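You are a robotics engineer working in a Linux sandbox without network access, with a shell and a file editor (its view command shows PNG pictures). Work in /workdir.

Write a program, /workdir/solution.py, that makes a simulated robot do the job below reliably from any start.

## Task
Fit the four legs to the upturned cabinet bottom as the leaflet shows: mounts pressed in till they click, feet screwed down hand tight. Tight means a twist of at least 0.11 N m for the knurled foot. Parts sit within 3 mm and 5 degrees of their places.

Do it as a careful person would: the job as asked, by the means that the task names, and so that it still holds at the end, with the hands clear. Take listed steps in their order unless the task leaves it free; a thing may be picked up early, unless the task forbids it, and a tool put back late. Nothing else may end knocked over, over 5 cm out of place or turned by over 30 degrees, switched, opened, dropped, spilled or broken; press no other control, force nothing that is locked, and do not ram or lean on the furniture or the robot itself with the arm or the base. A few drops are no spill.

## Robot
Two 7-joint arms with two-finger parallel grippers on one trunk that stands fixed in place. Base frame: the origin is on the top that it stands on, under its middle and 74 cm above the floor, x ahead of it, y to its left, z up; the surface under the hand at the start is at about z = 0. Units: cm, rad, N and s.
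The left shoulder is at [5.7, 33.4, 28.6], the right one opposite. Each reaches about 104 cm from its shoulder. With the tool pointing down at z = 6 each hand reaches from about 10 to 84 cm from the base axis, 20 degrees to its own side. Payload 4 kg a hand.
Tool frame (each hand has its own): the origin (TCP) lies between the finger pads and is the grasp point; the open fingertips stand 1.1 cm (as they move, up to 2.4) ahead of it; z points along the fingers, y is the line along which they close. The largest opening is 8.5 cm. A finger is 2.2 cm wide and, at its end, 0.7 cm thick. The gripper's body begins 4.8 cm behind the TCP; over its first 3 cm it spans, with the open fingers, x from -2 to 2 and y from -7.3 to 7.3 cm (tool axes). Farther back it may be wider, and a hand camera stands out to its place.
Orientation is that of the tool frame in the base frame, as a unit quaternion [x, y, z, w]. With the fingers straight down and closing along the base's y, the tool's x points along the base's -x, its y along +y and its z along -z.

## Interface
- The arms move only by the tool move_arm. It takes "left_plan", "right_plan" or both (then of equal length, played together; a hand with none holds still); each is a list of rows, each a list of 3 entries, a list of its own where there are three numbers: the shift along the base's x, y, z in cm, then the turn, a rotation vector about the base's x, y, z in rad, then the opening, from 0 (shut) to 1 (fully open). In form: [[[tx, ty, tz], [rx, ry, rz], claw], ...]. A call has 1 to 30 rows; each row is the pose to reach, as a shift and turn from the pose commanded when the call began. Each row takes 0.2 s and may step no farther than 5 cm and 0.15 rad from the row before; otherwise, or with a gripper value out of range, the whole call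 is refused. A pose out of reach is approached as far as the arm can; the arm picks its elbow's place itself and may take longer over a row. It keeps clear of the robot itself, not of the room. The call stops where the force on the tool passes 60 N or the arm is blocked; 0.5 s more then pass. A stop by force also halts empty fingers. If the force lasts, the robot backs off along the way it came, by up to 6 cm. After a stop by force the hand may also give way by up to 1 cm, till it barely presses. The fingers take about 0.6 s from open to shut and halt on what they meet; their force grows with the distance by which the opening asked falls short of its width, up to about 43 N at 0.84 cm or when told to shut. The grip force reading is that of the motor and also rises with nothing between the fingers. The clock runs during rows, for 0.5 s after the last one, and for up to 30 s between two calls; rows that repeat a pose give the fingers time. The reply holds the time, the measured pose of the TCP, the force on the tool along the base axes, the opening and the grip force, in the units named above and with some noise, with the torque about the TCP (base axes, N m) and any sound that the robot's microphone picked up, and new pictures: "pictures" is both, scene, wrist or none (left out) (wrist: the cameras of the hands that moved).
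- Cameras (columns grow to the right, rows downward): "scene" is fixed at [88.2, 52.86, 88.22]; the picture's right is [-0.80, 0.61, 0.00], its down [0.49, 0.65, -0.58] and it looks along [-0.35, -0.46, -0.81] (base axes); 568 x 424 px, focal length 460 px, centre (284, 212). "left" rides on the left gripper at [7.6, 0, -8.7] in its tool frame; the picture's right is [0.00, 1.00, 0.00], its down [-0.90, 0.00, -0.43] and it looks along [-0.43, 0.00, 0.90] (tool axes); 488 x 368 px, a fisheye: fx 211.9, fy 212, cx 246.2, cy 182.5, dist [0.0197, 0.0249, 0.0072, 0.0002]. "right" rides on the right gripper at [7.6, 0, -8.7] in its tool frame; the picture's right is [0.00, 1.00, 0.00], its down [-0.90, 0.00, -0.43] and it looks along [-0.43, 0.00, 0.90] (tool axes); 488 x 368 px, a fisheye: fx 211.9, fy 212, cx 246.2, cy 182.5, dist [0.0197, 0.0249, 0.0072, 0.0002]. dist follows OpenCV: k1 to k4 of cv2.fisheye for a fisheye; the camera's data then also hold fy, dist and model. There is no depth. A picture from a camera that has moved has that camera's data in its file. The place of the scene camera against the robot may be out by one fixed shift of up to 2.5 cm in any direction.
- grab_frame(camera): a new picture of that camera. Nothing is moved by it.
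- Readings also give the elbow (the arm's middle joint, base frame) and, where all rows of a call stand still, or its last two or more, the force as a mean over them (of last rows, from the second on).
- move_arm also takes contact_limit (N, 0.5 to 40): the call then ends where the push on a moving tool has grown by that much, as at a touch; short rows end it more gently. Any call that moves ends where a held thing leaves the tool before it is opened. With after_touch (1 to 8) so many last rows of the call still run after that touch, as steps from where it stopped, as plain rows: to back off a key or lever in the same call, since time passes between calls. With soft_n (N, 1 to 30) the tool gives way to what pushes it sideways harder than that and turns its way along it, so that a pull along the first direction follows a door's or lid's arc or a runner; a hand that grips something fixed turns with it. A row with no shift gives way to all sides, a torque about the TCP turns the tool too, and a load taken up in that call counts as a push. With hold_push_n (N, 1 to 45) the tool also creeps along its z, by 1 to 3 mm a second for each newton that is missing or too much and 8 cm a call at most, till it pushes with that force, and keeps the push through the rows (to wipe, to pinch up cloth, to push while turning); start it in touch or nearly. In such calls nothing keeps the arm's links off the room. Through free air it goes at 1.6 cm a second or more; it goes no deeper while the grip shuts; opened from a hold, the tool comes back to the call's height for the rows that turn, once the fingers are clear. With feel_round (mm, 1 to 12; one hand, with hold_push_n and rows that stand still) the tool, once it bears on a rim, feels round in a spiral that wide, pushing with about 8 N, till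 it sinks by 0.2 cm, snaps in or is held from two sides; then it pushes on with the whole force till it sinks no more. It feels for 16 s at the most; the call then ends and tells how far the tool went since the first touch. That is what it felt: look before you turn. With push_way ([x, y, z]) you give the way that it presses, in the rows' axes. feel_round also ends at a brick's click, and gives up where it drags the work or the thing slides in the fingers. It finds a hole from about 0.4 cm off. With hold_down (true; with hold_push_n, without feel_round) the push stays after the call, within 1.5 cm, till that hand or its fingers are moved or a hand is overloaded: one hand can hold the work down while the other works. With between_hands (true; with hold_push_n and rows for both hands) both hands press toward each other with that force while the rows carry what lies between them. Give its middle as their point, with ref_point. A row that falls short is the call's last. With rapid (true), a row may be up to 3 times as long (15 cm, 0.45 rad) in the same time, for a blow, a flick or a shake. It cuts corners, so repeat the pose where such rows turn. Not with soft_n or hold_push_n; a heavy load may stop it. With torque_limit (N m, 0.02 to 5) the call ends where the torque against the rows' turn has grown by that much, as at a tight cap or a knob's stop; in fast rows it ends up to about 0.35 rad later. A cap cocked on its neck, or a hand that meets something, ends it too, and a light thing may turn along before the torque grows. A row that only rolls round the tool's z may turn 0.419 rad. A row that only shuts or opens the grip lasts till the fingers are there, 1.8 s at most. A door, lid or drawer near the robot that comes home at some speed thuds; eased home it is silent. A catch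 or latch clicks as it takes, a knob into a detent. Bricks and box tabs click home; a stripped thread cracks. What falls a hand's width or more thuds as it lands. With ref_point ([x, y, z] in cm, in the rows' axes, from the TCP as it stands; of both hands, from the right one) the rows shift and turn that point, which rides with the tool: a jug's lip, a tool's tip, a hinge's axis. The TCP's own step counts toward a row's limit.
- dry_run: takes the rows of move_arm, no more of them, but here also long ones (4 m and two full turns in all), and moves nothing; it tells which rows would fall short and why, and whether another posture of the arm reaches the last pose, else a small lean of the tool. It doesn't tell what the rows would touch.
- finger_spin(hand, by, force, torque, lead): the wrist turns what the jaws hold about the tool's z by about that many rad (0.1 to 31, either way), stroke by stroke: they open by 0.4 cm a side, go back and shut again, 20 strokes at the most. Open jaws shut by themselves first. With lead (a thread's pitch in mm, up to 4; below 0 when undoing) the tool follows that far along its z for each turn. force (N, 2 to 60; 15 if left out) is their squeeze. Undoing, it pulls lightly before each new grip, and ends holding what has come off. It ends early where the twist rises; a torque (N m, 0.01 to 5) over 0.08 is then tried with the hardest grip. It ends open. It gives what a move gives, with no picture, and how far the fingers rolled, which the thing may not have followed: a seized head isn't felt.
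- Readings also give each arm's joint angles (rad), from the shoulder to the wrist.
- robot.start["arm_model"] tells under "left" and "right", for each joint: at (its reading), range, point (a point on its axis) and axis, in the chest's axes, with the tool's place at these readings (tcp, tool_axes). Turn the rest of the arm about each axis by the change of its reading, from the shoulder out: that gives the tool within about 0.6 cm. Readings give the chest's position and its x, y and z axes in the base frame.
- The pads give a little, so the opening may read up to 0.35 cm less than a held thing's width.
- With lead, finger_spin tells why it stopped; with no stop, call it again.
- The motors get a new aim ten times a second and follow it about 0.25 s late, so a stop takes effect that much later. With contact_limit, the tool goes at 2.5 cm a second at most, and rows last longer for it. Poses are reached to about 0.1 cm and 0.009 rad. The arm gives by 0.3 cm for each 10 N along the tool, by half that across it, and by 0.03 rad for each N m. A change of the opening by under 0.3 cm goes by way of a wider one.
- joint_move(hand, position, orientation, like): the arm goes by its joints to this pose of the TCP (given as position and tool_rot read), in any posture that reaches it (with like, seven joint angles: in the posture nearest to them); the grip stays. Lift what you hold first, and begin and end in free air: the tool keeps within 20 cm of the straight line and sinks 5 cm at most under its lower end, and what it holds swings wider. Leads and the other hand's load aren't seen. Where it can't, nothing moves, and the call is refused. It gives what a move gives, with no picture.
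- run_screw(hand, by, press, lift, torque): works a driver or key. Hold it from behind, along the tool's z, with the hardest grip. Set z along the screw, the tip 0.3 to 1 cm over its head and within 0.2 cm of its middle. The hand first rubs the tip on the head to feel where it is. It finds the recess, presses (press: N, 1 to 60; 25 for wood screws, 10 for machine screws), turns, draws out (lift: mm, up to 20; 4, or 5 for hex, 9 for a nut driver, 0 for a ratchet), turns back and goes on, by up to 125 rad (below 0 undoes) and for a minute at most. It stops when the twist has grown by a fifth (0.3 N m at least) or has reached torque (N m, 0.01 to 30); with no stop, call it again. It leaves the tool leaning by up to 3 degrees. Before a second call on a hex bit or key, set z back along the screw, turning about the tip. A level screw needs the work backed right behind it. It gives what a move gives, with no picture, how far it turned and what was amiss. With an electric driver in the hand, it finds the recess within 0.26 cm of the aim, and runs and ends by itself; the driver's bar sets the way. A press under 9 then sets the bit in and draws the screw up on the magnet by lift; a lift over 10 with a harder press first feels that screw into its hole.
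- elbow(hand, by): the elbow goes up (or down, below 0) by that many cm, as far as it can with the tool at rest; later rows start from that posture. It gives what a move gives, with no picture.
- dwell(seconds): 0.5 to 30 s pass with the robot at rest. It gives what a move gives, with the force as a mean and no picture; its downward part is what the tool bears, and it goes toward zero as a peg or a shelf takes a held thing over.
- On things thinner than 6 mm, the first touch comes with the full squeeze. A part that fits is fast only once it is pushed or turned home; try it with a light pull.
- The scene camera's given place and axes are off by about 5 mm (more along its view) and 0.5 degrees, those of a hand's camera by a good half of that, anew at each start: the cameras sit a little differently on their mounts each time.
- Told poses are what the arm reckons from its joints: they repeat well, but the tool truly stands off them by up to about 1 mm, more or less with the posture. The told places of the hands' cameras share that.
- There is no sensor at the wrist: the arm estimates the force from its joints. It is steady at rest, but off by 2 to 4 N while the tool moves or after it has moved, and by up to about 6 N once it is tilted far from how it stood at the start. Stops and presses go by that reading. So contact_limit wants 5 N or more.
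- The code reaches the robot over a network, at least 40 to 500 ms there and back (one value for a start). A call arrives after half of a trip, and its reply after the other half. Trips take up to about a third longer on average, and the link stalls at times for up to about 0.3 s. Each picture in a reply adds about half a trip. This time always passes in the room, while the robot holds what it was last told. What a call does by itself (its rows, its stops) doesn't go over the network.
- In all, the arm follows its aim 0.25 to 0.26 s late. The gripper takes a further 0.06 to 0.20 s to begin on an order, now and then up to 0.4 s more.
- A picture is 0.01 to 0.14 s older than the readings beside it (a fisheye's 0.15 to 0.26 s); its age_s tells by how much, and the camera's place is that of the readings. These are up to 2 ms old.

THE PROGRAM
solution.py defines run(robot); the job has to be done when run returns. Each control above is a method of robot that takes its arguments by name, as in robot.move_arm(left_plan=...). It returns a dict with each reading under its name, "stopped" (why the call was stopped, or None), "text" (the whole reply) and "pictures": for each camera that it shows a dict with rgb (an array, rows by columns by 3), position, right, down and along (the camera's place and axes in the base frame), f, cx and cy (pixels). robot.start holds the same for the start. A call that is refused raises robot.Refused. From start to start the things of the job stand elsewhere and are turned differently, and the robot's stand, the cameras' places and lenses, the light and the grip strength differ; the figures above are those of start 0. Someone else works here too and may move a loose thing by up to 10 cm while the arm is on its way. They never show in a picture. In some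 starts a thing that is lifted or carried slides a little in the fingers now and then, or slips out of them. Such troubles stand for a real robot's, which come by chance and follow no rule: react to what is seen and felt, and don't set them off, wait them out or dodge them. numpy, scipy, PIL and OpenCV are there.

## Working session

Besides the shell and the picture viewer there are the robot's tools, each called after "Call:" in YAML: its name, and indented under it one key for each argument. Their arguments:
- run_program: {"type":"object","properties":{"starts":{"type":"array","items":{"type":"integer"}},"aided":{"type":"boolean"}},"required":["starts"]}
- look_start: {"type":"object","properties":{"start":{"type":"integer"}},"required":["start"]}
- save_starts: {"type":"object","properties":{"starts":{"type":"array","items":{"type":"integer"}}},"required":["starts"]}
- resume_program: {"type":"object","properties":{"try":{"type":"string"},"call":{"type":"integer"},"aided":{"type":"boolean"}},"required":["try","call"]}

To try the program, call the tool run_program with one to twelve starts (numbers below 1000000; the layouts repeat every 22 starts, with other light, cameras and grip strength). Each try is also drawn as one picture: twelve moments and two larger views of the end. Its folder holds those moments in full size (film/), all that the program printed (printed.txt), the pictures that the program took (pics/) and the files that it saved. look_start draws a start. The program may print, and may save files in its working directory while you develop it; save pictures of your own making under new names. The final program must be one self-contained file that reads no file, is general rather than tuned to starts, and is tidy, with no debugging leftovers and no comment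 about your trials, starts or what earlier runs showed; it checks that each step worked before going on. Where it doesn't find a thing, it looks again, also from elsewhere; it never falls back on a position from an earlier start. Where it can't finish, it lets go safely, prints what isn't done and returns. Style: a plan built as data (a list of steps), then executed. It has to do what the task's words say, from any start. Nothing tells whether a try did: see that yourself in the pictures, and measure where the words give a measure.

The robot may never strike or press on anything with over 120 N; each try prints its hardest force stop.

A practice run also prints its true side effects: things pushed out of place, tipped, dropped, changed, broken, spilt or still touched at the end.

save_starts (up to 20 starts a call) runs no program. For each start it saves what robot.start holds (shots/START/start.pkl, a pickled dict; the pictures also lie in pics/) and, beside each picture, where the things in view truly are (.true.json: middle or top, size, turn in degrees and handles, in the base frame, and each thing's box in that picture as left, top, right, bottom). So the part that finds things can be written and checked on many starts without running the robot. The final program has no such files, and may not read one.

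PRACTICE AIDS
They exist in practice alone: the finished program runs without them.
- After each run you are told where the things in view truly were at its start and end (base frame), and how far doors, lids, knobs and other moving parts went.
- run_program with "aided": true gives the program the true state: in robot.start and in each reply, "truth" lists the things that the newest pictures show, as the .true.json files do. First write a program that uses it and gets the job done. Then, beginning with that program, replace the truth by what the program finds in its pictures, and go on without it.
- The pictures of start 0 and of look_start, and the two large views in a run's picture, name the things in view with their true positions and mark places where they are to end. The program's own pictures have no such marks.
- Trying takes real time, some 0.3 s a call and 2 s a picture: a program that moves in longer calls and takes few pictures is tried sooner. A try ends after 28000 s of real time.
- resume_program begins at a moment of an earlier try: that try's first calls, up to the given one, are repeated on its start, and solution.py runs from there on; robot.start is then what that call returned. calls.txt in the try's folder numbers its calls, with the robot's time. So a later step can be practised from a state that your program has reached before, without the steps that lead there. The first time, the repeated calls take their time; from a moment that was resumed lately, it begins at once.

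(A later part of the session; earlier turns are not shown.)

```bash
cd /workdir; cat src/4_parts.py
```

```text
# ---------------------------------------------------------------- finding parts

SUPPORTS = (0, 0.9, 1.8, 2.7)   # heights that a loose part may rest on
LIKELY, SURE = 0.45, 0.62       # qualities of a fit


@dataclass(eq=False)
class Part:
    kind: Kind
    frame: np.ndarray
    quality: float = 0.0            # the share of its edges that the pictures bore out
    evidence: float = -math.inf     # how many of them, less those that were missing
    views: tuple = ()

    def gap(self, points):
        local = apply(np.linalg.inv(self.frame), points)
        return np.min([prism.gap(local) for prism in self.kind.prisms], 0)


def eye_in(frame, view):
    return (view.eye - frame[:3, 3]) @ frame[:3, :3]


def match_edges(kind, frame, view, reach, others=()):
    """Look across each model edge in sight for the picture's edge: points, normals, pixels found, strengths."""
    eye = eye_in(frame, view)
    outline, marks = kind.silhouette(eye), kind.seen_marks(eye)
    rows = np.vstack([outline, marks])
    is_mark = np.arange(len(rows)) >= len(outline)
    pixels, normals = view.across(frame, rows)
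    usable = np.all([view.sample(view.free, pixels + side * normals) > 0.99 for side in (-1, 1)], 0)
    for other in others:
        eye = eye_in(other.frame, view)
        if angle_between(other.frame[:3, 3] - view.eye, frame[:3, 3] - view.eye) > 0.7:
            continue
        rays = apply(np.linalg.inv(other.frame) @ frame, rows[:, 0] + 0.25 * rows[:, 2] * ~is_mark[:, None]) - eye
        in_front = np.linalg.norm(eye) < np.linalg.norm(eye_in(frame, view))
        for prism in other.kind.prisms:
            usable &= ~(prism.crossed(eye, rays) & (~is_mark | in_front))
    rows, pixels, normals, is_mark = rows[usable], pixels[usable], normals[usable], is_mark[usable]

    steps = np.arange(-reach - 1.5, reach + 1.51, 0.5)
    probes = pixels[:, None] + steps[:, None] * normals[:, None]
    along = normals[:, None, ::-1] * [1, -1]
    light, warmth = (np.mean([view.sample(image, probes + k * along) for k in (-1, 0, 1)], 0)
                     for image in (view.light, view.warmth))
    profile = np.where(is_mark[:, None], light, warmth + kind.darkness * light)
    scale = np.where(is_mark, 0.25 * light.max(1) + 4, 0.3 * light.max(1) + 4)
    rise = (profile[:, 4:] - profile[:, :-4]) / scale[:, None]
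    steps = steps[2:-2]
    peak = 1 + np.argmax((np.minimum(rise, 0.7 + 0.3 * rise) * (1 - 0.4 * (steps / reach) ** 2))[:, 1:-1], 1)
    index = np.arange(len(rows))
    for _ in range(2):
        peak = np.clip(peak + (rise[index, peak + 1] > rise[index, peak]) - (rise[index, peak - 1] > rise[index, peak]),
                       1, len(steps) - 2)
    before, top, after = (rise[index, peak + k] for k in (-1, 0, 1))
    offset = steps[peak] + 0.25 * np.clip((after - before) / np.maximum(2 * top - before - after, 1e-6), -2, 2)
    return rows[:, 0], normals, pixels + offset[:, None] * normals, np.clip(top, 0, 0.5) * 2


def refine(kind, frame, views, reaches=(6, 4, 3, 2, 2), others=(), anchor=None, slack=(1, 1, 1, 0.5, 0.5, 0.5)):
    """Fit a part's pose to the edges in the views, tied to the anchor by the slack in the part's axes."""
    anchor = frame if anchor is None else anchor
    # With several views, each may sit a fraction of a pixel off, since the arm's told poses are not exact.
    tie = np.diag(np.append(1 / np.array(slack, float) ** 2, np.full(2 * len(views), 10.0 if len(views) > 1 else 1e6)))
    for reach in reaches:
        matches = [(view,) + match_edges(kind, frame, view, reach, others) for view in views]
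        strength = np.concatenate([match[4] for match in matches])
        if len(strength) < 25:
            return Part(kind, frame)

        def misses(trial):
            return np.concatenate([((view.project(apply(trial, points)) - found) * normals).sum(1)
                                   for view, points, normals, found, _ in matches])

        miss = misses(frame)
        slopes = np.hstack([np.stack([(misses(nudged(frame, step)) - miss) / 1e-3 for step in np.eye(6) * 1e-3], 1),
                            block_diag(*[match[2] for match in matches])])
        away = np.linalg.inv(anchor) @ frame
        away = np.concatenate([away[:3, 3], rotvec(away[:3, :3]), np.zeros(2 * len(views))])
        step = np.zeros(len(away))
        for width in (reach, reach / 2, reach / 3, reach / 3):
            weight = strength / (1 + ((miss + slopes @ step) / width) ** 2) ** 2
            step = -np.linalg.solve(slopes.T * weight @ slopes + tie, slopes.T * weight @ miss + tie @ away)
        frame = nudged(frame, step)
    agreement = strength * np.exp(-((miss + slopes @ step) / 0.8) ** 2)
    return Part(kind, frame, agreement.mean(), (agreement - 0.4).sum(), tuple(views))


def best_views(views, point, count):
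    """The nearest views that show the point, from sides as different as can be."""
    probes = point + np.vstack([np.eye(3), -np.eye(3)]) * 2
    worth = {view: view.at(view.free, probes)[1].mean() ** 2 / np.linalg.norm(view.eye - point) for view in views}
    chosen = []
    while len(chosen) < count and max(worth.values(), default=0) > 0.006:
        chosen.append(max(worth, key=worth.get))
        worth = {view: value * min(1, 0.4 + 2 * angle_between(view.eye - point, chosen[-1].eye - point))
                 for view, value in worth.items() if view is not chosen[-1]}
    return chosen


def rough_poses(kind, lean, spot, views):
    """The two poses with this lean near the spot whose outlines best part grey from wood, with their scores."""
    steps = np.arange(-3.0, 3.1, 0.6)
    span = 2 * math.pi / (kind.symmetry or 24) if abs(math.sin(sum(lean))) < 0.1 else 2 * math.pi
    ranked = []
    for yaw in np.arange(0, span - 0.01, math.pi / 12):
        axes = rot_z(yaw) @ rot([*lean, 0])
        places = np.array(list(itertools.product(steps + spot[0], steps + spot[1], SUPPORTS))) + kind.height(axes) * UP
        frame = pose(places.mean(0), axes)
        total, weight = np.zeros(len(places)), np.full(len(places), 15.0)
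        for view in views:
            pixels, normals = view.across(frame, kind.silhouette(eye_in(frame, view))[::2])
            pixels = pixels + (view.project(places) - view.project(frame[:3, 3]))[:, None]
            inner, outer = (view.index(pixels + side * normals) for side in (-2, 2))
            usable = view.free[inner] * view.free[outer]
            total += ((view.soft_grey[inner] - 0.7 * view.soft_grey[outer]) * usable).sum(1)
            weight += usable.sum(1)
        ranked.append(((total / weight).max(), pose(places[np.argmax(total / weight)], axes)))
    return sorted(ranked, key=lambda entry: -entry[0])[:2]


def polish(part, views, others=(), trust=0.0, **tie):
    """Refine a part's pose. A leg shows its turn at the tenon alone, so other turns win if they fit better by trust."""
    turns = np.radians([0, 22, 45, 67]) if part.kind is LEG else [0]
    fits = [refine(part.kind, rolled(part.frame, turn), views, (4, 3, 2, 2, 2), others, **tie) for turn in turns]
    return max(fits, key=lambda fit: fit.quality + trust * (fit is fits[0]))


def identify(spot, views, others, can_rest, thorough):
    """The part that best explains what the views show at the spot, or None.

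    If it is thorough, it goes on from the leans in which parts rest on the flat to those in which they are propped."""
    views, best = best_views(views, spot, 4), None
    if len(views) < 2:
        return None
    resting = [(kind, (lean, 0)) for kind in KINDS for lean in kind.rests]
    propped = ([(kind, (lean, 0)) for kind in KINDS for lean in np.arange(0.3, 3, 0.42)]
               + [(MOUNT, (0, lean)) for lean in np.arange(0.4, 3, 0.46)])
    for leans in (resting, propped) if thorough else (resting,):
        rough = [(score, kind, frame) for kind, lean in leans for score, frame in rough_poses(kind, lean, spot, views[:3])]
        least = max(0.35, max(score for score, _, _ in rough) - 0.2)
        parts = [refine(kind, frame, views, others=others) for score, kind, frame in rough if score > least]
        parts = [part for part in parts if can_rest(part)] + ([best] if best else [])
        if parts:
            best = polish(max(parts, key=lambda part: part.evidence), views, others)
            if best.quality > SURE:
                break
    return best


def find_parts(views, low, high, bench, thorough):
    """Add the parts between two corners to the bench's loose ones, and tell the grey spots that are unexplained.

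    Room that looks grey from all sides is explained piece by piece."""
    cell = 0.7
    axes = [np.arange(a, b, cell) for a, b in zip(low, high)] + [np.arange(1.2, 12, cell)]
    voxels = np.stack(np.meshgrid(*axes, indexing='ij'), -1)
    grey, seen = np.zeros(voxels.shape[:3]), np.zeros(voxels.shape[:3])
    for view in views:
        value, in_sight = view.at(view.grey, voxels)
        in_sight &= np.linalg.norm(voxels - view.eye, axis=-1) < 48
        grey += value * in_sight
        seen += in_sight
    solid = (seen >= 2) & (grey > 0.75 * seen)
    solid[solid] = bench.scenery_gap(voxels[solid]) > 0.5
    for part in bench.parts():
        solid[solid] = part.gap(voxels[solid]) > 1.2
    spots = []
    for _ in range(40):
        lumps = ndimage.label(solid)[0]
        solid &= np.isin(lumps, lumps[voxels[..., 2] < 5.5])
        bulk = ndimage.gaussian_filter(solid.sum(2) * cell, 1.5)
        if bulk.max() < 0.7:
            break
        apart = np.linalg.norm(voxels[..., :2] - voxels[:, :, 0, :2].reshape(-1, 2)[bulk.argmax()], axis=-1)
        spot = voxels[solid & (apart < 3)].mean(0)
        part = identify(spot, views, bench.parts(), bench.can_rest, thorough and len(spots) < 2)
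        solid &= apart > 2
        if part and part.quality > LIKELY and bench.can_rest(part):
            bench.loose.append(part)
            solid[solid] = part.gap(voxels[solid]) > 1.2
        else:
            spots.append(spot)
    return spots
```

```bash
cd /workdir; cat src/5_hand.py src/6_bench.py
```

```text
# ---------------------------------------------------------------- the hands

class Trouble(Exception):
    """Something went wrong that another look and another go may mend."""


class Hand:
    ROLL_RANGE = 2.7                                        # of the wrist, either way, that plans may use
    USUAL_POSTURE = [-0.3, 0.2, -0.3, 1.55, 0.1, 1.5, 0.0]

    def __init__(self, robot, name, side):
        self.robot, self.name, self.side = robot, name, side
        model = robot.start['arm_model'][name]
        chain = np.array([model['point'][k] for k in (1, 3, 5)] + [model['tcp']])
        self.shoulder = chain[0] + robot.start['chest position']
        self.upper_arm, self.forearm, self.hand_length = np.linalg.norm(np.diff(chain, axis=0), axis=1)
        self.mounting = np.zeros(6)     # the camera's true place against its told one
        self.claw = 1.0
        self.load = None                # the hold on a part, if there is one
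        self.latched = None             # whether a mount was last heard to snap in or to pop out
        self.read(robot.start)

    def read(self, reply):
        self.reply = reply
        axes = Rotation.from_quat(reply[self.name + '_tool_rot']).as_matrix()
        self.tool = pose(reply[self.name + '_position'], axes)
        self.width = reply[self.name + '_opening']
        self.joints = reply[self.name + '_joint angles']
        self.twist = reply[self.name + '_moment'][2]
        for sound in re.findall('snap|pop', ' '.join(re.findall('heard:.*', reply['text']))):
            self.latched = sound == 'snap'
        return reply

    def wrist(self, tool):
        return apply(tool, -self.hand_length * UP)

    def elbow(self, tool):
        """Roughly where the elbow is with the tool at this pose; None if the arm can't get there."""
        wrist = self.wrist(tool)
        span = np.linalg.norm(wrist - self.shoulder)
        if not 26 < span < self.upper_arm + self.forearm - 0.9:
            return None
        way = (wrist - self.shoulder) / span
        along = (span ** 2 + self.upper_arm ** 2 - self.forearm ** 2) / (2 * span)
        elbow = self.shoulder + along * way + math.sqrt(self.upper_arm ** 2 - along ** 2) * unit(UP - way[2] * way)
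        return elbow if angle_between(wrist - elbow, tool[:3, 2]) < 2.02 else None

    def easy_turn(self, tool):
        """The turn about the vertical at which the wrist is in the middle of its range there."""
        x, y, _ = self.wrist(tool) - self.shoulder
        return self.side * (math.pi - 0.3) + math.atan2(y, max(x, 30))

    def upright(self, position):
        """The tool's pose there with the fingers down and the wrist at ease."""
        return pose(position, rot_z(self.easy_turn(pose(position, DOWN))) @ DOWN)

    def split(self, tool, near=None):
        """An orientation as a lean from straight down and a turn about the vertical."""
        near = self.easy_turn(tool) if near is None else near
        lean = unit(np.cross(-UP, tool[:3, 2])) * angle_between(-UP, tool[:3, 2])
        return lean, near + wrap(heading(rot(-lean) @ tool[:3, :3] @ DOWN) - near)

    def roll(self, tool):
        return abs(self.split(tool)[1] - self.easy_turn(tool))

    def is_wound_up(self):
        """Whether the shoulder or the wrist has gone over into a posture that reaches less."""
        return abs(self.joints[0]) > 1.65 or abs(self.joints[4]) > 2.0 or self.joints[5] < 0

    def unwind(self):
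        """Go by the joints to the usual posture for the present pose, unless the robot finds no way."""
        with contextlib.suppress(self.robot.Refused):
            self.read(self.robot.joint_move(hand=self.name, position=self.reply[self.name + '_position'],
                                            orientation=self.reply[self.name + '_tool_rot'], like=self.USUAL_POSTURE))

    def path(self, stops, step=4.0, swing=0.13):
        """Poses in small steps from the first stop through the others, with the wrist kept off its ends."""
        poses = []
        wound = self.side * self.joints[6] if stops[0] is self.tool else 0
        lean, turn = self.split(stops[0], self.easy_turn(stops[0]) - wound)
        for start, goal in zip(stops, stops[1:]):
            new_lean, new_turn = self.split(goal, turn)
            if abs(new_turn - turn) > 0.3 or level_distance(start, goal) > 8:
                new_turn = self.split(goal)[1]
            count = max(1, math.ceil(max(distance(start, goal) / step,
                                         (np.linalg.norm(new_lean - lean) + abs(new_turn - turn)) / swing)))
            for t in np.arange(1, count + 1) / count:
                poses.append(pose((1 - t) * start[:3, 3] + t * goal[:3, 3],
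                                  rot((1 - t) * lean + t * new_lean) @ rot_z((1 - t) * turn + t * new_turn) @ DOWN))
            poses.append(goal)
            lean, turn = new_lean, new_turn
        return poses

    def rows(self, poses):
        position, axes = self.tool[:3, 3], self.tool[:3, :3]
        return {self.name + '_plan': [[(frame[:3, 3] - position).tolist(), rotvec(frame[:3, :3] @ axes.T).tolist(),
                                       self.claw] for frame in poses]}

    def can_go(self, stops):
        try:
            return 'fall short' not in self.robot.dry_run(**self.rows(self.path([self.tool, *stops], 30, 0.9)))['text']
        except self.robot.Refused:
            return False

    def play(self, poses, **options):
        """Run through the poses in one call, and tell why it stopped early, if it did."""
        stopped = self.read(self.robot.move_arm(**self.rows(poses), **options))['stopped']
        self.check_load()
        return stopped

    def check_load(self):
        if self.load and self.width < self.load.width - 1.2:
            name, self.load = self.load.kind.name, None
            raise Trouble(f'the {name} slipped out of the {self.name} hand')

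    def move(self, *stops, step=None):
        """Go through the stops in free air, more gently with a load."""
        poses = self.path([self.tool, *stops], step or (2.0 if self.load else 4.0))
        for first in range(0, len(poses), 30):
            stopped = self.play(poses[first:first + 30])
            if stopped:
                raise Trouble(f'the {self.name} arm was stopped: {stopped}')
        if distance(self.tool, stops[-1]) > 1.0:
            raise Trouble(f'the {self.name} arm fell short')

    def settle(self, goal):
        """Take up the last millimetre to the goal."""
        for _ in range(3):
            self.move(goal)
            if distance(self.tool, goal) < 0.04 and np.linalg.norm(rotvec(self.tool[:3, :3] @ goal[:3, :3].T)) < 0.005:
                break

    def feel(self, goal, force, step=0.5):
        """Go slowly toward the goal, and tell whether something was touched on the way."""
        step = max(step, distance(self.tool, goal) / 28)
        return bool(self.play(self.path([self.tool, goal], step), contact_limit=force))

    def set_fingers(self, width):
        self.claw = min(1.0, width / FULL_OPENING)
        self.play([self.tool] * 3)

    def still_holds(self):
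        try:
            self.set_fingers(0)
        except Trouble:
            return False
        return True

    def look(self):
        self.play([self.tool], pictures='wrist')
        return View(self.reply['pictures'][self.name], self.tool, round(self.width, 1), self.mounting)


# ---------------------------------------------------------------- the bench as it is known, and ways across it

CRUISE = 11.0           # the least height for an empty hand that crosses the bench: over any standing leg
SKIM = PANEL_TOP + 2.5  # and for a carried part: low, so that it does not fall far if it slips
STAND_OFF = 5.0         # how far behind the grip the hand has a last look
FINGER_ROOM = 1.6       # how much wider than a part the fingers open
MAX_PITCH = 0.45        # a part that is held farther off its axis is stood up and taken anew
STAND_SPOTS = [(0, 0), (7, 0), (0, -8), (0, 8), (-5, 0)]
BELOW = {LEG: MOUNT, FOOT: LEG}


class Bench:
    def __init__(self):
        self.panel = pose([52, 0, PANEL_TOP])   # the middle of the work space, until the panel has been seen
        self.board = None
        self.leaflet = None
        self.loose = []
        self.fitted = {}    # (kind, station) to the part's pose in the panel's axes

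    def station(self, number):
        return self.panel @ pose(lifted(STATIONS[number], 0), rot_z(math.pi / 2))

    def fitted_part(self, kind, number):
        return Part(kind, self.panel @ self.fitted[kind, number])

    def parts(self, without=()):
        return ([part for part in self.loose if part not in without]
                + [self.fitted_part(*key) for key in self.fitted if key not in without])

    def missing(self):
        """Whether some part is neither fitted nor surely found."""
        kinds = [kind for kind, _ in self.fitted] + [part.kind for part in self.loose if part.quality > SURE]
        return any(kinds.count(kind) < len(STATIONS) for kind in KINDS)

    def scenery(self):
        """Pose and shape of what stands on the bench besides the job."""
        things = [(pose(), post) for post in ARM_POSTS]
        if self.board is not None:
            things += [(self.board, prism) for prism in TRAY]
        if self.leaflet is not None:
            things.append((self.leaflet @ LEAFLET_AXES, LEAFLET))
        return things

    def scenery_gap(self, points):
        return np.min([prism.gap(apply(np.linalg.inv(frame), points)) for frame, prism in self.scenery()], 0)

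    def solids(self, without=(), scenery=True):
        solids = [(self.panel, Prism(PANEL_OUTLINE, -1.8, 0))] + (self.scenery() if scenery else [])
        if self.board is not None:
            solids += [(self.board, prism) for prism in BOARD]
        solids += [(part.frame, prism) for part in self.parts(without) for prism in part.kind.prisms]
        return [(np.linalg.inv(frame), prism, apply(frame, prism.corners)) for frame, prism in solids]

    def can_rest(self, part):
        """Whether a further part may lie so: on something, and not in the bench, the scenery or another part."""
        middle, skin = part.frame[:3, 3], apply(part.frame, part.kind.skin)
        cores = apply(part.frame, [prism.corners.mean(0) for prism in part.kind.prisms])
        rivals = [other for other in self.parts() if other.kind is not BELOW.get(part.kind)]
        return (skin[:, 2].min() > -0.6 and self.scenery_gap(middle) > -0.5
                and room(self.solids(scenery=False), skin) < 0.7
                and all(distance(other.frame, part.frame) > 2.5 for other in self.parts())
                and all(other.gap(skin).min() > -0.7 and other.gap(cores).min() > 0 for other in rivals))

    def base(self, kind, number):
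        """The pose of what takes a part at a station: the pair of holes, the mount or the leg."""
        return self.station(number) if kind is MOUNT else self.fitted_part(BELOW[kind], number).frame

    def stands(self, hold, most_lean):
        """Poses in which a held part can be left on the middle of the panel, each with a cost.

        The more upright the better; one that lies is best taken up again from the side, where the arms have room."""
        kind, result = hold.kind, []
        leans = [(lean, 0) for lean in kind.rests] + list(kind.tips)
        leans = sorted({(sign * x, sign * y) for x, y in leans for sign in (1, -1) if x + y < most_lean})
        pads_level = rot_z(0 if kind is MOUNT else -math.atan2(hold.frame[1, 1], hold.frame[1, 0]))
        for lean, yaw in itertools.product(leans, np.arange(12) * math.pi / 6):
            axes = rot_z(yaw) @ rot([*lean, 0]) @ pads_level
            cost = math.hypot(*lean)
            if cost > 1:
                cost += abs(axes[0, 2 if cost < 3 else 0])
            result += [(self.panel @ pose([x, y, kind.height(axes)], axes), cost) for x, y in STAND_SPOTS]
        return result


def seats(kind, base, lift=0.0):
    """The poses in which a part is home on its base, or lifted above that."""
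    return [base @ pose((kind.seat + lift) * UP) @ turn for turn in kind.turns()]


def room(solids, points):
    """The least gap between the points and the solids, as far as it is under 2 cm."""
    least = 2.0
    low, high = points.min(0), points.max(0)
    for inverse, prism, corners in solids:
        near, far = corners.min(0) - 2, corners.max(0) + 2
        if (near < high).all() and (far > low).all():
            close = points[((points > near) & (points < far)).all(1)]
            least = min(least, prism.gap(apply(inverse, close)).min(initial=2.0))
    return least


def body_points(width, load=None):
    points = hand_points(round(width, 1))
    return np.vstack([points, apply(load.frame, load.kind.skin)]) if load else points


def arm_room(hand, solids, tools, body, wanted=0.0):
    """The least gap round hand, load and forearm at these poses, or the first one that is less than wanted."""
    least = 2.0
    for tool in tools:
        elbow = hand.elbow(tool)
        if elbow is None:
            return -9.0
        forearm = np.linspace(hand.wrist(tool), elbow, 12)
        forearm = (forearm[:, None] + 6 * np.vstack([np.eye(3), -np.eye(3)])).reshape(-1, 3)
        least = min(least, room(solids, apply(tool, body)), room(solids, forearm))
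        if least < wanted:
            break
    return least


def find_route(hand, bench, start, goal, width, load=None):
    """Stops that lead up, across and down to the goal, clear of everything; None if there are none.

    An empty hand goes over what is in the way; a part is rather carried round it."""
    body, solids, middle = body_points(width, load), bench.solids(), bench.panel[0, 3]
    lowest, rises = max(start[2, 3], goal[2, 3]), (0, 3, 6, 10, 15, 21)
    start_in, goal_in = (shifted(frame, [middle - frame[0, 3], 0, 0]) for frame in (start, goal))
    ways = [[], [start_in], [goal_in], [start_in, goal_in]]
    if level_distance(start, goal) > 12:
        lowest = max(lowest, (SKIM if load else CRUISE) - min((body @ frame[2, :3]).min() for frame in (start, goal)))
        if load:
            rises = (0, 1, 2, 3, 4.5) + rises[2:]
            asides = [shifted(start, step) for radius in (5, 10, 16) for step in lifted(circle(radius, 8), 0)]
            asides = [aside for aside in asides if level_distance(aside, goal) < level_distance(start, goal) + 2
                      and abs(aside[0, 3] - middle) < max(abs(start[0, 3] - middle), 12) + 0.1]
            ways += [[aside] for aside in asides]
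            ways += [[aside, shifted(aside, [middle - aside[0, 3], 0, 0]), goal_in] for aside in asides[:8]]
    for z in lowest + np.array(rises):
        def raised(frame):
            return shifted(frame, (z - frame[2, 3]) * UP)

        if arm_room(hand, solids, hand.path([raised(goal), goal], 2.5), body) < 0.15:
            return None
        for way in ways:
            stops = [raised(frame) for frame in (start, *way, goal)]
            if arm_room(hand, solids, hand.path(stops, 2.0 if load else 3.0, 0.25)[1:-2], body, 1.5) >= 1.5:
                return [stop for stop in stops if min(distance(stop, start), distance(stop, goal)) > 0.01] + [goal]
    return None


def placings(hand, solids, homes, load):
    """Of the homes (pose and cost) for the load, those that the hand can serve, the cheapest first."""
    options = []
    for home, cost in homes:
        tool = load.tool_at(home)
        lean = angle_between(tool[:3, 2], -UP)
        if lean < 1.6 and hand.elbow(tool) is not None and hand.roll(tool) < hand.ROLL_RANGE:
            options.append((cost + 0.3 * lean + 0.05 * hand.roll(tool) ** 2, home, tool))
    for _, home, tool in sorted(options, key=lambda option: option[0]):
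        leaving, coming = [tool, backed(tool, STAND_OFF)], [shifted(tool, z * UP) for z in (1, 4, 8)]
        if (arm_room(hand, solids, [tool], body_points(load.width)) > 0.25
                and arm_room(hand, solids, leaving, body_points(load.width + FINGER_ROOM)) > 0.4
                and arm_room(hand, solids, coming, body_points(load.width, load)) > 0.4):
            yield home, tool


def deliveries(hand, bench, load, number):
    """Ways to bring a load to its station: a pose over the bare panel, stops on to beside the seat, and the last pose."""
    kind = load.kind
    poised = [(seat, 0) for seat in seats(kind, bench.base(kind, number), kind.entry)]
    for home, tool in placings(hand, bench.solids([(BELOW.get(kind), number)]), poised, load):
        ahead = unit(tool[:3, 0] * [1, 1, 0])
        beside = shifted(tool, 3 * UP - 6.5 * ahead)
        low = shifted(tool, (bench.panel - home)[:3, 3] * [1, 1, 0] - 3.25 * ahead)
        low[2, 3] += SKIM + 0.5 - apply(home, kind.corners)[:, 2].min()
        middle = next((middle for middle in (shifted(low, rise * UP) for rise in range(0, 12, 2))
                       if arm_room(hand, bench.solids(), [middle], body_points(load.width, load)) > 1.7), None)
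        onward = middle is not None and find_route(hand, bench, middle, beside, load.width, load)
        if onward:
            yield middle, onward, tool


def hold_options(hand, solids, part, most_pitch):
    """The holds on a loose part that leave room all round, the best first."""
    options = []
    for hold in holds(part.kind):
        tool = hold.tool_at(part.frame)
        lean, slant = angle_between(tool[:3, 2], -UP), abs(tool[2, 1])
        if hold.pitch < most_pitch and lean < 1.15 and slant < 0.65:
            roll = hand.roll(tool)
            strain = 0.3 * lean + 0.3 * slant + 0.015 * roll ** 2 + (roll > hand.ROLL_RANGE)
            options.append((hold.cost + strain, hold, tool))
    ready = []
    for cost, hold, tool in sorted(options, key=lambda option: option[0]):
        while ready and ready[0][0] <= cost:
            yield ready.pop(0)[1]
        coming = [backed(tool, back) for back in (0, STAND_OFF / 2, STAND_OFF)]
        gap = arm_room(hand, solids, coming, body_points(hold.width + FINGER_ROOM))
        if gap > 0.2:
            leaving = [shifted(tool, z * UP) for z in (0.2, 3, 7, 11)]
            gap = min(gap, arm_room(hand, solids, leaving, body_points(hold.width)))
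        if gap > 0.2:
            ready = sorted(ready + [(cost + 0.4 * max(0, 1.2 - gap) ** 2, hold)], key=lambda option: option[0])
    for _, hold in ready:
        yield hold


def hold_plans(hands, bench, part, number):
    """Ways to take a part, the best first: the hand, the hold, and stands for it (None: straight to the station)."""
    def direct(hand):
        for hold in hold_options(hand, around, part, MAX_PITCH):
            if any(deliveries(hand, bench, hold, number)):
                yield hand, hold, None

    def by_stand(hand, most_lean):
        for hold in hold_options(hand, around, part, math.inf):
            stands = bench.stands(hold, most_lean)
            if any(placings(hand, around, stands, hold)):
                yield hand, hold, stands

    around, lean = bench.solids([part]), tilt(part.frame)
    aside, station_aside = (frame[1, 3] - bench.panel[1, 3] for frame in (part.frame, bench.station(number)))
    hands = sorted(hands, key=lambda hand: -hand.side * (aside + station_aside))
    near = [hand for hand in hands if hand.side * aside > -18]
    for group in (near, [hand for hand in hands if hand not in near]):
        ways = [direct(hand) for hand in group]
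        ways += [by_stand(hand, most) for most in (max(0.1, lean - 0.4), lean + 0.4) for hand in group]
        for way in ways:
            yield from itertools.islice(way, 25)
```

```bash
cd /workdir; cat src/7_job.py
```

```text
# ---------------------------------------------------------------- the job

# Poses of the tool to look from, as: ahead of a place, to the hand's own side of it, height, turn, lean about y.
PANEL_LOOKS = [(0, 0, 22, 0, 0), (3, 0, 16, 0, -0.25), (0, 4, 18, 1.5, 0), (-2, 2, 20, 3.0, 0)]
SURVEY_LOOKS = [(6, 4, 22, 3.0, -0.1), (7, 22, 22, 3.0, 0), (7, 38, 22, 3.0, 0), (-6, 36, 24, 1.6, 0),
                (-10, 42, 24, 0.3, 0.2), (-10, 24, 24, 0.2, 0.2), (7, 18, 23, 0.1, 0), (7, 38, 23, 0.3, 0)]
CLOSE_LOOKS = [(3, 6, 19, 0.5, 0), (0, -3, 19, 1.6, 0), (-2, 5, 19, 3.0, 0), (2, 2, 19, 4.4, 0)]
STATION_LOOKS = [(0, 0, 22, turn, 0) for turn in (0.5, 2.5, 4.5)]

# Round the panel's middle: the corners of the bench, and the places that a survey sees poorly.
BENCH_CORNERS = np.array([[-42, -47], [25, 49]])
BLIND_SPOTS = np.array([[-33, -29], [-33, 29], [-30, 42], [-30, -41]])

LOOSE, TIGHT, FIRM = 0.06, 0.15, 0.25   # N m; tight is the 0.11 asked for and a margin for the reading's noise
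STROKE = 0.033                          # rad; so short that arm and pads give way before the mount unlatches
STROKES = 20                            # enough to take a foot from where it begins to resist to the thread's end


class Job:
    def __init__(self, robot):
        self.robot = robot
        self.hands = [Hand(robot, 'right', -1), Hand(robot, 'left', 1)]
        self.bench = Bench()
        self.vain_grips = []    # poses of the tool at which a pick came to nothing

    # ------------------------------------------------------------ getting about

    def route(self, hand, goal, width=None, then=()):
        """Stops to the goal, if there is a clear way and the arm can follow it and go on from there."""
        stops = find_route(hand, self.bench, hand.tool, goal, width or hand.width, hand.load)
        return stops if stops and hand.can_go([*stops, *then]) else None

    def go(self, hand, *goals):
        """Go to the first of the goals to which there is a way."""
        for goal in goals:
            stops = self.route(hand, goal)
            if stops:
                return hand.move(*stops)
        raise Trouble(f'the {hand.name} hand has no clear way')

    def go_aside(self, hand, position):
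        """Go to a place off the work, with the wrist at ease if it can be."""
        self.go(hand, *[rolled(hand.upright(position), turn) for turn in (0, 2, -2)], pose(position, hand.tool[:3, :3]))

    def park(self, hand):
        place = np.array([46, self.bench.panel[1, 3] + 47 * hand.side, 29])
        if np.linalg.norm(hand.tool[:3, 3] - place) > 8:
            self.go_aside(hand, place)

    def straighten(self, hand):
        """Unwind an arm high up before its shoulder, where that swings the hand least."""
        for x, z in ((37, 40), (34, 43)):
            if hand.is_wound_up():
                self.go_aside(hand, [x, hand.shoulder[1], z])
                hand.unwind()

    def take_turn(self, hand):
        """Get the other arm out of this one's way, and this one ready."""
        for other in self.hands:
            if other is not hand:
                self.park(other)
        self.straighten(hand)

    def hand_for(self, point):
        return self.hands[int(point[1] > self.bench.panel[1, 3])]

    # ------------------------------------------------------------ looking

    def look_round(self, hand, place, looks):
        """Views from those of the looks round the place that the hand can get to."""
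        self.take_turn(hand)
        views = []
        for ahead, aside, z, turn, lean in looks:
            axes = rot([0, lean, 0]) @ rot_z(turn * hand.side) @ DOWN
            stops = self.route(hand, pose([place[0] + ahead, place[1] + aside * hand.side, z], axes), FULL_OPENING)
            if stops:
                hand.claw = 1.0
                hand.move(*stops)
                views.append(hand.look())
        return views

    def locate_panel(self):
        """Find the panel by its outline, which is coarse: a known pose is kept unless the panel has been moved."""
        bench = self.bench
        for hand in self.hands:
            for looks in ([(0, 0, 25, 0.1, 0)], [(0, 14, 28, 0.3, 0), (0, -8, 26, 0.3, 0), (4, 0, 25, 3.0, 0)]):
                panel, quality = find_panel(self.look_round(hand, bench.panel[:2, 3], looks))
                if quality > 0.5:
                    if level_distance(panel, bench.panel) > 0.8 or abs(heading(panel) - heading(bench.panel)) > 0.04:
                        bench.panel = panel
                    return
        raise Trouble('the panel is not to be seen')

    def get_bearings(self):
        """Find the panel, set both cameras right by its holes, and find the leaflet and the parts."""
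        bench, views = self.bench, []
        self.locate_panel()
        for hand in self.hands:
            own = self.look_round(hand, bench.panel[:2, 3], PANEL_LOOKS + SURVEY_LOOKS)
            panel, hand.mounting, holes = fit_holes(own, bench.panel, hand.mounting)
            if holes < 20:
                raise Trouble('too few holes are to be seen in the panel')
            bench.panel = pose(panel[:3, 3], rot_z(heading(panel)))
            views += own
        bench.board = shifted(bench.panel, -PANEL_TOP * UP)
        self.take_full_stock(views)

    def survey(self):
        self.locate_panel()
        middle = self.bench.board[:2, 3]
        self.take_full_stock([view for hand in self.hands for view in self.look_round(hand, middle, SURVEY_LOOKS)])

    def take_full_stock(self, views):
        """Find the leaflet and the loose parts; as long as one is missing, look closer where it may be."""
        bench, middle = self.bench, self.bench.board[:2, 3]
        bench.leaflet = find_leaflet(views, bench.board)[0]
        spots = self.take_stock(views, *(middle + BENCH_CORNERS))
        doubtful = [part.frame[:3, 3] for part in bench.loose if part.quality < SURE]
        spots.sort(key=lambda spot: bench.scenery_gap(spot * [1, 1, 0]) < 4)
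        for spot in doubtful + spots[:4] + list(middle + BLIND_SPOTS) + spots[4:8]:
            if bench.missing():
                self.look_closer(spot)

    def take_stock(self, views, low, high, thorough=False):
        """Bring the loose parts between two corners up to date, and tell the grey spots that none explains."""
        bench = self.bench
        for part in list(bench.loose):
            middle = part.frame[:3, 3]
            near = best_views(views, middle, 4)
            if len(near) > 1 and np.all((low < middle[:2]) & (middle[:2] < high)):
                bench.loose.remove(part)
                fit = polish(refine(part.kind, part.frame, near, others=bench.parts()), near, bench.parts())
                if fit.quality > SURE and bench.can_rest(fit):
                    bench.loose.append(fit)
        return find_parts(views, low, high, bench, thorough)

    def look_closer(self, spot):
        """Look at a place from several sides, leaning if it is very near or far, and take what is there into stock."""
        lean = math.atan2(np.clip(spot[0], 42, 58) - spot[0], 48)
        looks = [(ahead + z * math.sin(lean), aside, z * math.cos(lean), turn, lean)
                 for ahead, aside, z, turn, _ in CLOSE_LOOKS]
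        low, high = self.bench.board[:2, 3] + BENCH_CORNERS
        views = self.look_round(self.hand_for(spot), spot, looks)
        self.take_stock(views, np.maximum(spot[:2] - 9, low), np.minimum(spot[:2] + 9, high), thorough=True)

    def measure_load(self, hand, view, thorough=False):
        """Bring the held part's pose in the hand up to date; it may have slid or swung between the pads."""
        kind, others, slack = hand.load.kind, self.bench.parts(), (0.3, 0.3, 0.3, 0.1, 0.1, 0.3)
        before = view.tool @ hand.load.frame
        fit = refine(kind, before, [view], others=others, slack=slack)
        if fit.quality < 0.55:
            starts = [view.tool @ pose([x, 0, z], rot([0, swing, 0])) @ hand.load.frame
                      for x in (-0.7, 0, 0.7) for z in (-0.5, 0.5, 1.5, 2.5) for swing in (-0.3, 0, 0.3)]
            fits = [fit] + [refine(kind, start, [view], others=others, slack=slack) for start in starts]
            fit = max(fits, key=lambda part: part.evidence - 30 * angle_between(part.frame[:3, 2], before[:3, 2]))
        if thorough:
            fit = polish(fit, [view], others, trust=0.04, slack=slack)
        if fit.quality < LIKELY:
            raise Trouble(f'the {kind.name} does not sit well in the hand')
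        hand.load.frame = np.linalg.inv(view.tool) @ fit.frame

    def measure_base(self, kind, number, view):
        """The pose of what takes the part at a station, as the view shows it."""
        base = self.bench.base(kind, number)
        if kind is MOUNT:
            one, other = (find_hole(view, apply(base, [side * PEG_SPAN, 0, 0]), 1.3) for side in (-1, 1))
            if one is None or other is None or abs(np.linalg.norm(other - one) - 2 * PEG_SPAN) > 0.2:
                raise Trouble('the holes are not where they were')
            return pose((one + other) / 2, rot_z(math.atan2(other[1] - one[1], other[0] - one[0])))
        fit = refine(BELOW[kind], base, [view], (9, 6, 4, 3, 2, 2), self.bench.parts([(BELOW[kind], number)]),
                     slack=(1, 1, 0.02, 0.003, 0.003, 0.1 if kind is LEG else 0.003))
        if fit.quality < 0.5:
            raise Trouble(f'the {fit.kind.name} is not where it was')
        return fit.frame

    def see_fitted(self, hand, kind, number):
        """The pose of a leg or foot at its station, seen from here or else from round about; None if it isn't in."""
        bench = self.bench
        seat, others = bench.fitted_part(kind, number).frame, bench.parts([(kind, number)])
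        depths = (0, THREAD_LENGTH / 2, THREAD_LENGTH) if kind is FOOT else (0,)
        for again in (False, True):
            views = self.look_round(hand, seat[:2, 3], STATION_LOOKS) if again else [hand.look()]
            fits = [refine(kind, shifted(seat, -depth * UP), views, others=others, slack=(0.3, 0.3, 0.4, 0.03, 0.03, 0.05))
                    for depth in depths]
            fit = max(fits, key=lambda part: part.evidence)
            if fit.quality > 0.5 and level_distance(fit.frame, seat) < 0.45 and fit.frame[2, 3] < seat[2, 3] + 0.45:
                return fit.frame
        return None

    # ------------------------------------------------------------ taking and leaving parts

    def reach_for(self, kind, number):
        """Bring a hand to just behind a hold on a loose part of this kind, a near and sure one if it can be."""
        def reluctance(part):
            return (sum(distance(tool, part.frame) < 5 for tool in self.vain_grips), part.quality < SURE,
                    distance(part.frame, bench.panel) > 10, distance(part.frame, bench.station(number)))

        bench = self.bench
        for part in sorted((part for part in bench.loose if part.kind is kind), key=reluctance):
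            for hand, hold, stands in hold_plans(self.hands, bench, part, number):
                tool, opened = hold.tool_at(part.frame), hold.width + FINGER_ROOM
                if any(distance(tool, vain) < 2 and np.trace(tool[:3, :3].T @ vain[:3, :3]) > 2.9 for vain in self.vain_grips):
                    continue
                self.take_turn(hand)
                stops = self.route(hand, backed(tool, STAND_OFF), opened, then=[tool, shifted(tool, 11 * UP)])
                if stops:
                    hand.claw = opened / FULL_OPENING
                    hand.move(*stops)
                    return hand, part, hold, stands
        raise Trouble(f'no loose {kind.name} is to be seen that a hand can take')

    def pick(self, hand, part, hold):
        """Make sure that the part is still there, grip it and lift it."""
        kind, view = part.kind, hand.look()
        self.bench.loose.remove(part)
        self.vain_grips.append(hold.tool_at(part.frame))
        others = self.bench.parts()
        there = refine(kind, part.frame, [view], others=others, slack=(0.1, 0.1, 0.1, 0.05, 0.05, 0.3))
        if there.quality < LIKELY or distance(there.frame, part.frame) > 0.7:
            raise Trouble(f'the {kind.name} is no longer where it was')
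        tool = hold.tool_at(matched(polish(there, [view, *part.views[:3]], others, trust=0.01).frame, part.frame))
        hand.move(backed(tool, STAND_OFF))
        if hand.feel(tool, 10) and distance(hand.tool, tool) > 0.3:
            raise Trouble(f'the fingers met something on the way to the {kind.name}')
        hand.set_fingers(0)
        if abs(hand.width - hold.width) > 0.45:
            raise Trouble(f'the fingers missed the {kind.name}')
        if hand.feel(shifted(hand.tool, 4 * UP), 20) and hand.width > hold.width - 0.45:
            raise Trouble(f'the {kind.name} is caught on something')
        hand.load = replace(hold)
        hand.check_load()
        self.vain_grips.pop()

    def let_go(self, hand):
        hand.load = None
        hand.set_fingers(hand.width + FINGER_ROOM)
        hand.move(backed(hand.tool, STAND_OFF), step=1.5)
        hand.move(shifted(hand.tool, 2 * UP))

    def put_down(self, hand, stands=None):
        """Leave the held part on the best of the stands that the hand can serve, and tell where."""
        load = hand.load
        stands = stands or self.bench.stands(load, math.inf)
        for home, tool in itertools.islice(placings(hand, self.bench.solids(), stands, load), 60):
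            stops = self.route(hand, shifted(tool, 4 * UP), then=[tool, backed(tool, STAND_OFF)])
            if stops:
                break
        else:
            raise Trouble(f'there is no room to put the {load.kind.name} down')
        hand.move(*stops)
        try:
            self.measure_load(hand, hand.look())
            tool = load.tool_at(home if load.kind is MOUNT and tilt(home) > 0.1 else matched(home, hand.tool @ load.frame))
            hand.move(shifted(tool, 1.5 * UP))
        except Trouble:
            if not hand.load:
                raise
        hand.feel(shifted(tool, -0.15 * UP), 7, 0.15)
        self.let_go(hand)
        return home[:3, 3]

    def carry_to_station(self, hand, number):
        """Take the held part beside its station, with a look at it over the bare panel; tell whether there is a way."""
        for middle, onward, tool in deliveries(hand, self.bench, hand.load, number):
            stops = self.route(hand, middle, then=[*onward, tool, shifted(tool, -hand.load.kind.entry * UP)])
            if stops:
                hand.move(*stops)
                self.measure_load(hand, hand.look(), thorough=True)
                hand.move(*onward)
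                return True
        return False

    def insert(self, hand, number):
        """Line the held part up with its seat by sight, put it in and let go."""
        load, kind, beside = hand.load, hand.load.kind, hand.tool
        for misses in range(4):
            view = hand.look()
            self.measure_load(hand, view, thorough=misses > 0)
            held = hand.tool @ load.frame
            seat = max(seats(kind, self.measure_base(kind, number, view)), key=lambda seat: seat[:3, 0] @ held[:3, 0])
            seat = seat if kind.symmetry else matched(seat, held)
            tool = load.tool_at(seat)
            hand.move(shifted(tool, (kind.entry + 2.5) * UP))
            hand.settle(shifted(tool, (kind.entry + 0.6) * UP))
            if self.press_in(hand, seat):
                self.bench.fitted[kind, number] = np.linalg.inv(self.bench.panel) @ seat
                return self.let_go(hand)
            hand.move(shifted(tool, (kind.entry + 3) * UP), beside, step=1.5)
        raise Trouble(f'the {kind.name} does not go in')

    def press_in(self, hand, seat):
        """Lower the held part into its seat, and tell whether it is home: a mount has to click."""
        def proud():
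            return (hand.tool @ hand.load.frame)[2, 3] - seat[2, 3]

        kind, hand.latched = hand.load.kind, None
        hand.feel(shifted(hand.tool, -(proud() + 0.6) * UP), 8, 0.25)
        if proud() > 0.6 * kind.entry:
            hand.play([hand.tool] * 3, hold_push_n=10, feel_round=3, push_way=[0, 0, -1])
        if kind is not MOUNT:
            return proud() < 0.3 * (1 + kind.entry)
        for force in (15, 28):
            if not hand.latched and proud() < 0.7 * kind.entry:
                hand.feel(shifted(hand.tool, -(proud() + 0.04 * force) * UP), force, 0.15)
        return hand.latched

    # ------------------------------------------------------------ screwing

    def spin(self, hand):
        """Spin the foot down with a light grip, and tell whether it has begun to resist."""
        reply = self.robot.finger_spin(hand=hand.name, by=28, force=5, torque=0.06, lead=10 * THREAD_PITCH)
        return bool(hand.read(reply)['stopped'])

    def tighten(self, hand):
        """Turn the foot on by one stroke, and give the twist that it bore: the reading's drop at letting go."""
        hand.set_fingers(0)
        hand.play([rolled(hand.tool, STROKE * min(1, row / 6)) for row in range(1, 10)])
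        loaded = hand.twist
        hand.set_fingers(hand.width + 1)
        return loaded - hand.twist

    def turn_till_tight(self, hand, loose):
        """Turn the foot till it is tight, and give the mean twist that it bore in the last strokes."""
        twists, popped, hand.latched = [], False, True
        for _ in range(3 * STROKES):
            if loose:
                twists = []
                if not any(self.spin(hand) for _ in range(3)):
                    break
            twists.append(self.tighten(hand))
            if not hand.latched:
                popped = True
                self.latch_again(hand)
                hand.set_fingers(hand.width + 1)
            borne, enough = np.mean(twists[-8:]), len(twists) >= 8
            if enough and borne >= (TIGHT if popped or len(twists) >= STROKES else FIRM):
                return borne
            loose = enough and borne < LOOSE
        raise Trouble('the foot does not come tight')

    def latch_again(self, hand):
        hand.set_fingers(0)
        for force in (15, 28):
            if not hand.latched:
                hand.feel(shifted(hand.tool, -0.05 * force * UP), force, 0.15)
        if not hand.latched:
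            raise Trouble('the mount has popped out and does not click again')

    # ------------------------------------------------------------ the steps

    def fit(self, kind, number):
        """Fit a part at a station; one that can't go there as it is held is left on the panel and taken anew."""
        bench = self.bench
        if (kind, number) in bench.fitted:
            if kind is MOUNT or self.see_fitted(self.hand_for(bench.station(number)[:3, 3]), kind, number) is not None:
                return
            del bench.fitted[kind, number]
            self.survey()
        for _ in range(6):
            hand, part, hold, stands = self.reach_for(kind, number)
            self.pick(hand, part, hold)
            if stands is None and self.carry_to_station(hand, number):
                self.insert(hand, number)
                if kind is not MOUNT and self.see_fitted(hand, kind, number) is None:
                    raise Trouble(f'the {kind.name} did not stay in its place')
                return
            self.look_closer(self.put_down(hand, stands))
        raise Trouble(f'the {kind.name} does not come to lie so that it can be fitted')

    def screw_down(self, number):
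        seat = self.bench.fitted_part(FOOT, number).frame[:3, 3]
        hand, home = self.hand_for(seat), seat[2] - THREAD_LENGTH
        hold = hold_at(FOOT, FOOT_WIDTH, hand.upright(seat)[:3, :3], FOOT_RIM)
        above = hold.tool_at(pose(seat + STAND_OFF * UP))
        self.take_turn(hand)
        hand.claw = (FOOT_WIDTH + FINGER_ROOM) / FULL_OPENING
        self.go(hand, above)
        foot = self.see_fitted(hand, FOOT, number)
        if foot is None:
            raise Trouble('the foot is not on its leg')
        if distance(hand.tool, above) > 1:
            self.go(hand, above)
        tool = hold.tool_at(pose(foot[:3, 3]))
        hand.move(shifted(tool, 2 * UP))
        hand.settle(tool)
        twist = self.turn_till_tight(hand, loose=foot[2, 3] > home + 0.3)
        self.let_go(hand)
        foot = self.see_fitted(hand, FOOT, number)
        if foot is None or foot[2, 3] > home + 0.45:
            raise Trouble('the foot has not gone all the way down')
        self.bench.fitted[FOOT, number] = shifted(self.bench.fitted[FOOT, number], -THREAD_LENGTH * UP)
        print(f'Foot {number + 1} is down and bore a twist of {twist:.2f} N m.')

    def clear_hands(self):
        for hand in self.hands:
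            self.park(hand)

    def empty_hands(self):
        """Put down what is held, on the panel or else straight below, and draw the hands back from the bench."""
        for hand in self.hands:
            if hand.load and hand.still_holds():
                with contextlib.suppress(Trouble):
                    hand.feel(shifted(hand.tool, 3 * UP), 20)
                    self.put_down(hand)
            if hand.load:
                hand.feel(shifted(hand.tool, -hand.tool[2, 3] * UP), 7)
                self.let_go(hand)
            elif hand.tool[2, 3] < 16:
                if hand.claw == 0:
                    hand.set_fingers(hand.width + FINGER_ROOM)
                hand.feel(backed(hand.tool, STAND_OFF), 20)

    def recover(self):
        self.empty_hands()
        if self.bench.board is not None:
            self.survey()


def make_plan():
    """The steps, each as its name and its calls."""
    numbers = range(len(STATIONS))
    return ([('find the panel and the parts', [(Job.get_bearings,)])]
            + [(f'press in mount {k + 1}', [(Job.fit, MOUNT, k)]) for k in numbers]
            + [(f'put in leg {k + 1}', [(Job.fit, LEG, k)]) for k in numbers]
            + [(f'screw on foot {k + 1}', [(Job.fit, FOOT, k), (Job.screw_down, k)]) for k in numbers]
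            + [('take the hands away', [(Job.clear_hands,)])])


def attempt(job, name, calls):
    """Make the calls, and tell whether all went well. Whatever goes wrong, the robot must get to let go."""
    try:
        for action, *arguments in calls:
            action(job, *arguments)
        return True
    except Exception as trouble:
        print(f'{name}: {trouble}')
        return False


def run(robot):
    job, plan = Job(robot), make_plan()
    for index, (name, calls) in enumerate(plan):
        if not attempt(job, name, calls) and not any(attempt(job, name, [(Job.recover,), *calls]) for _ in range(6)):
            for action in (Job.empty_hands, Job.clear_hands):
                attempt(job, 'let go', [(action,)])
            print('Not done: ' + '; '.join(name for name, _ in plan[index:]))
            return
    print('All four legs are fitted.')
```

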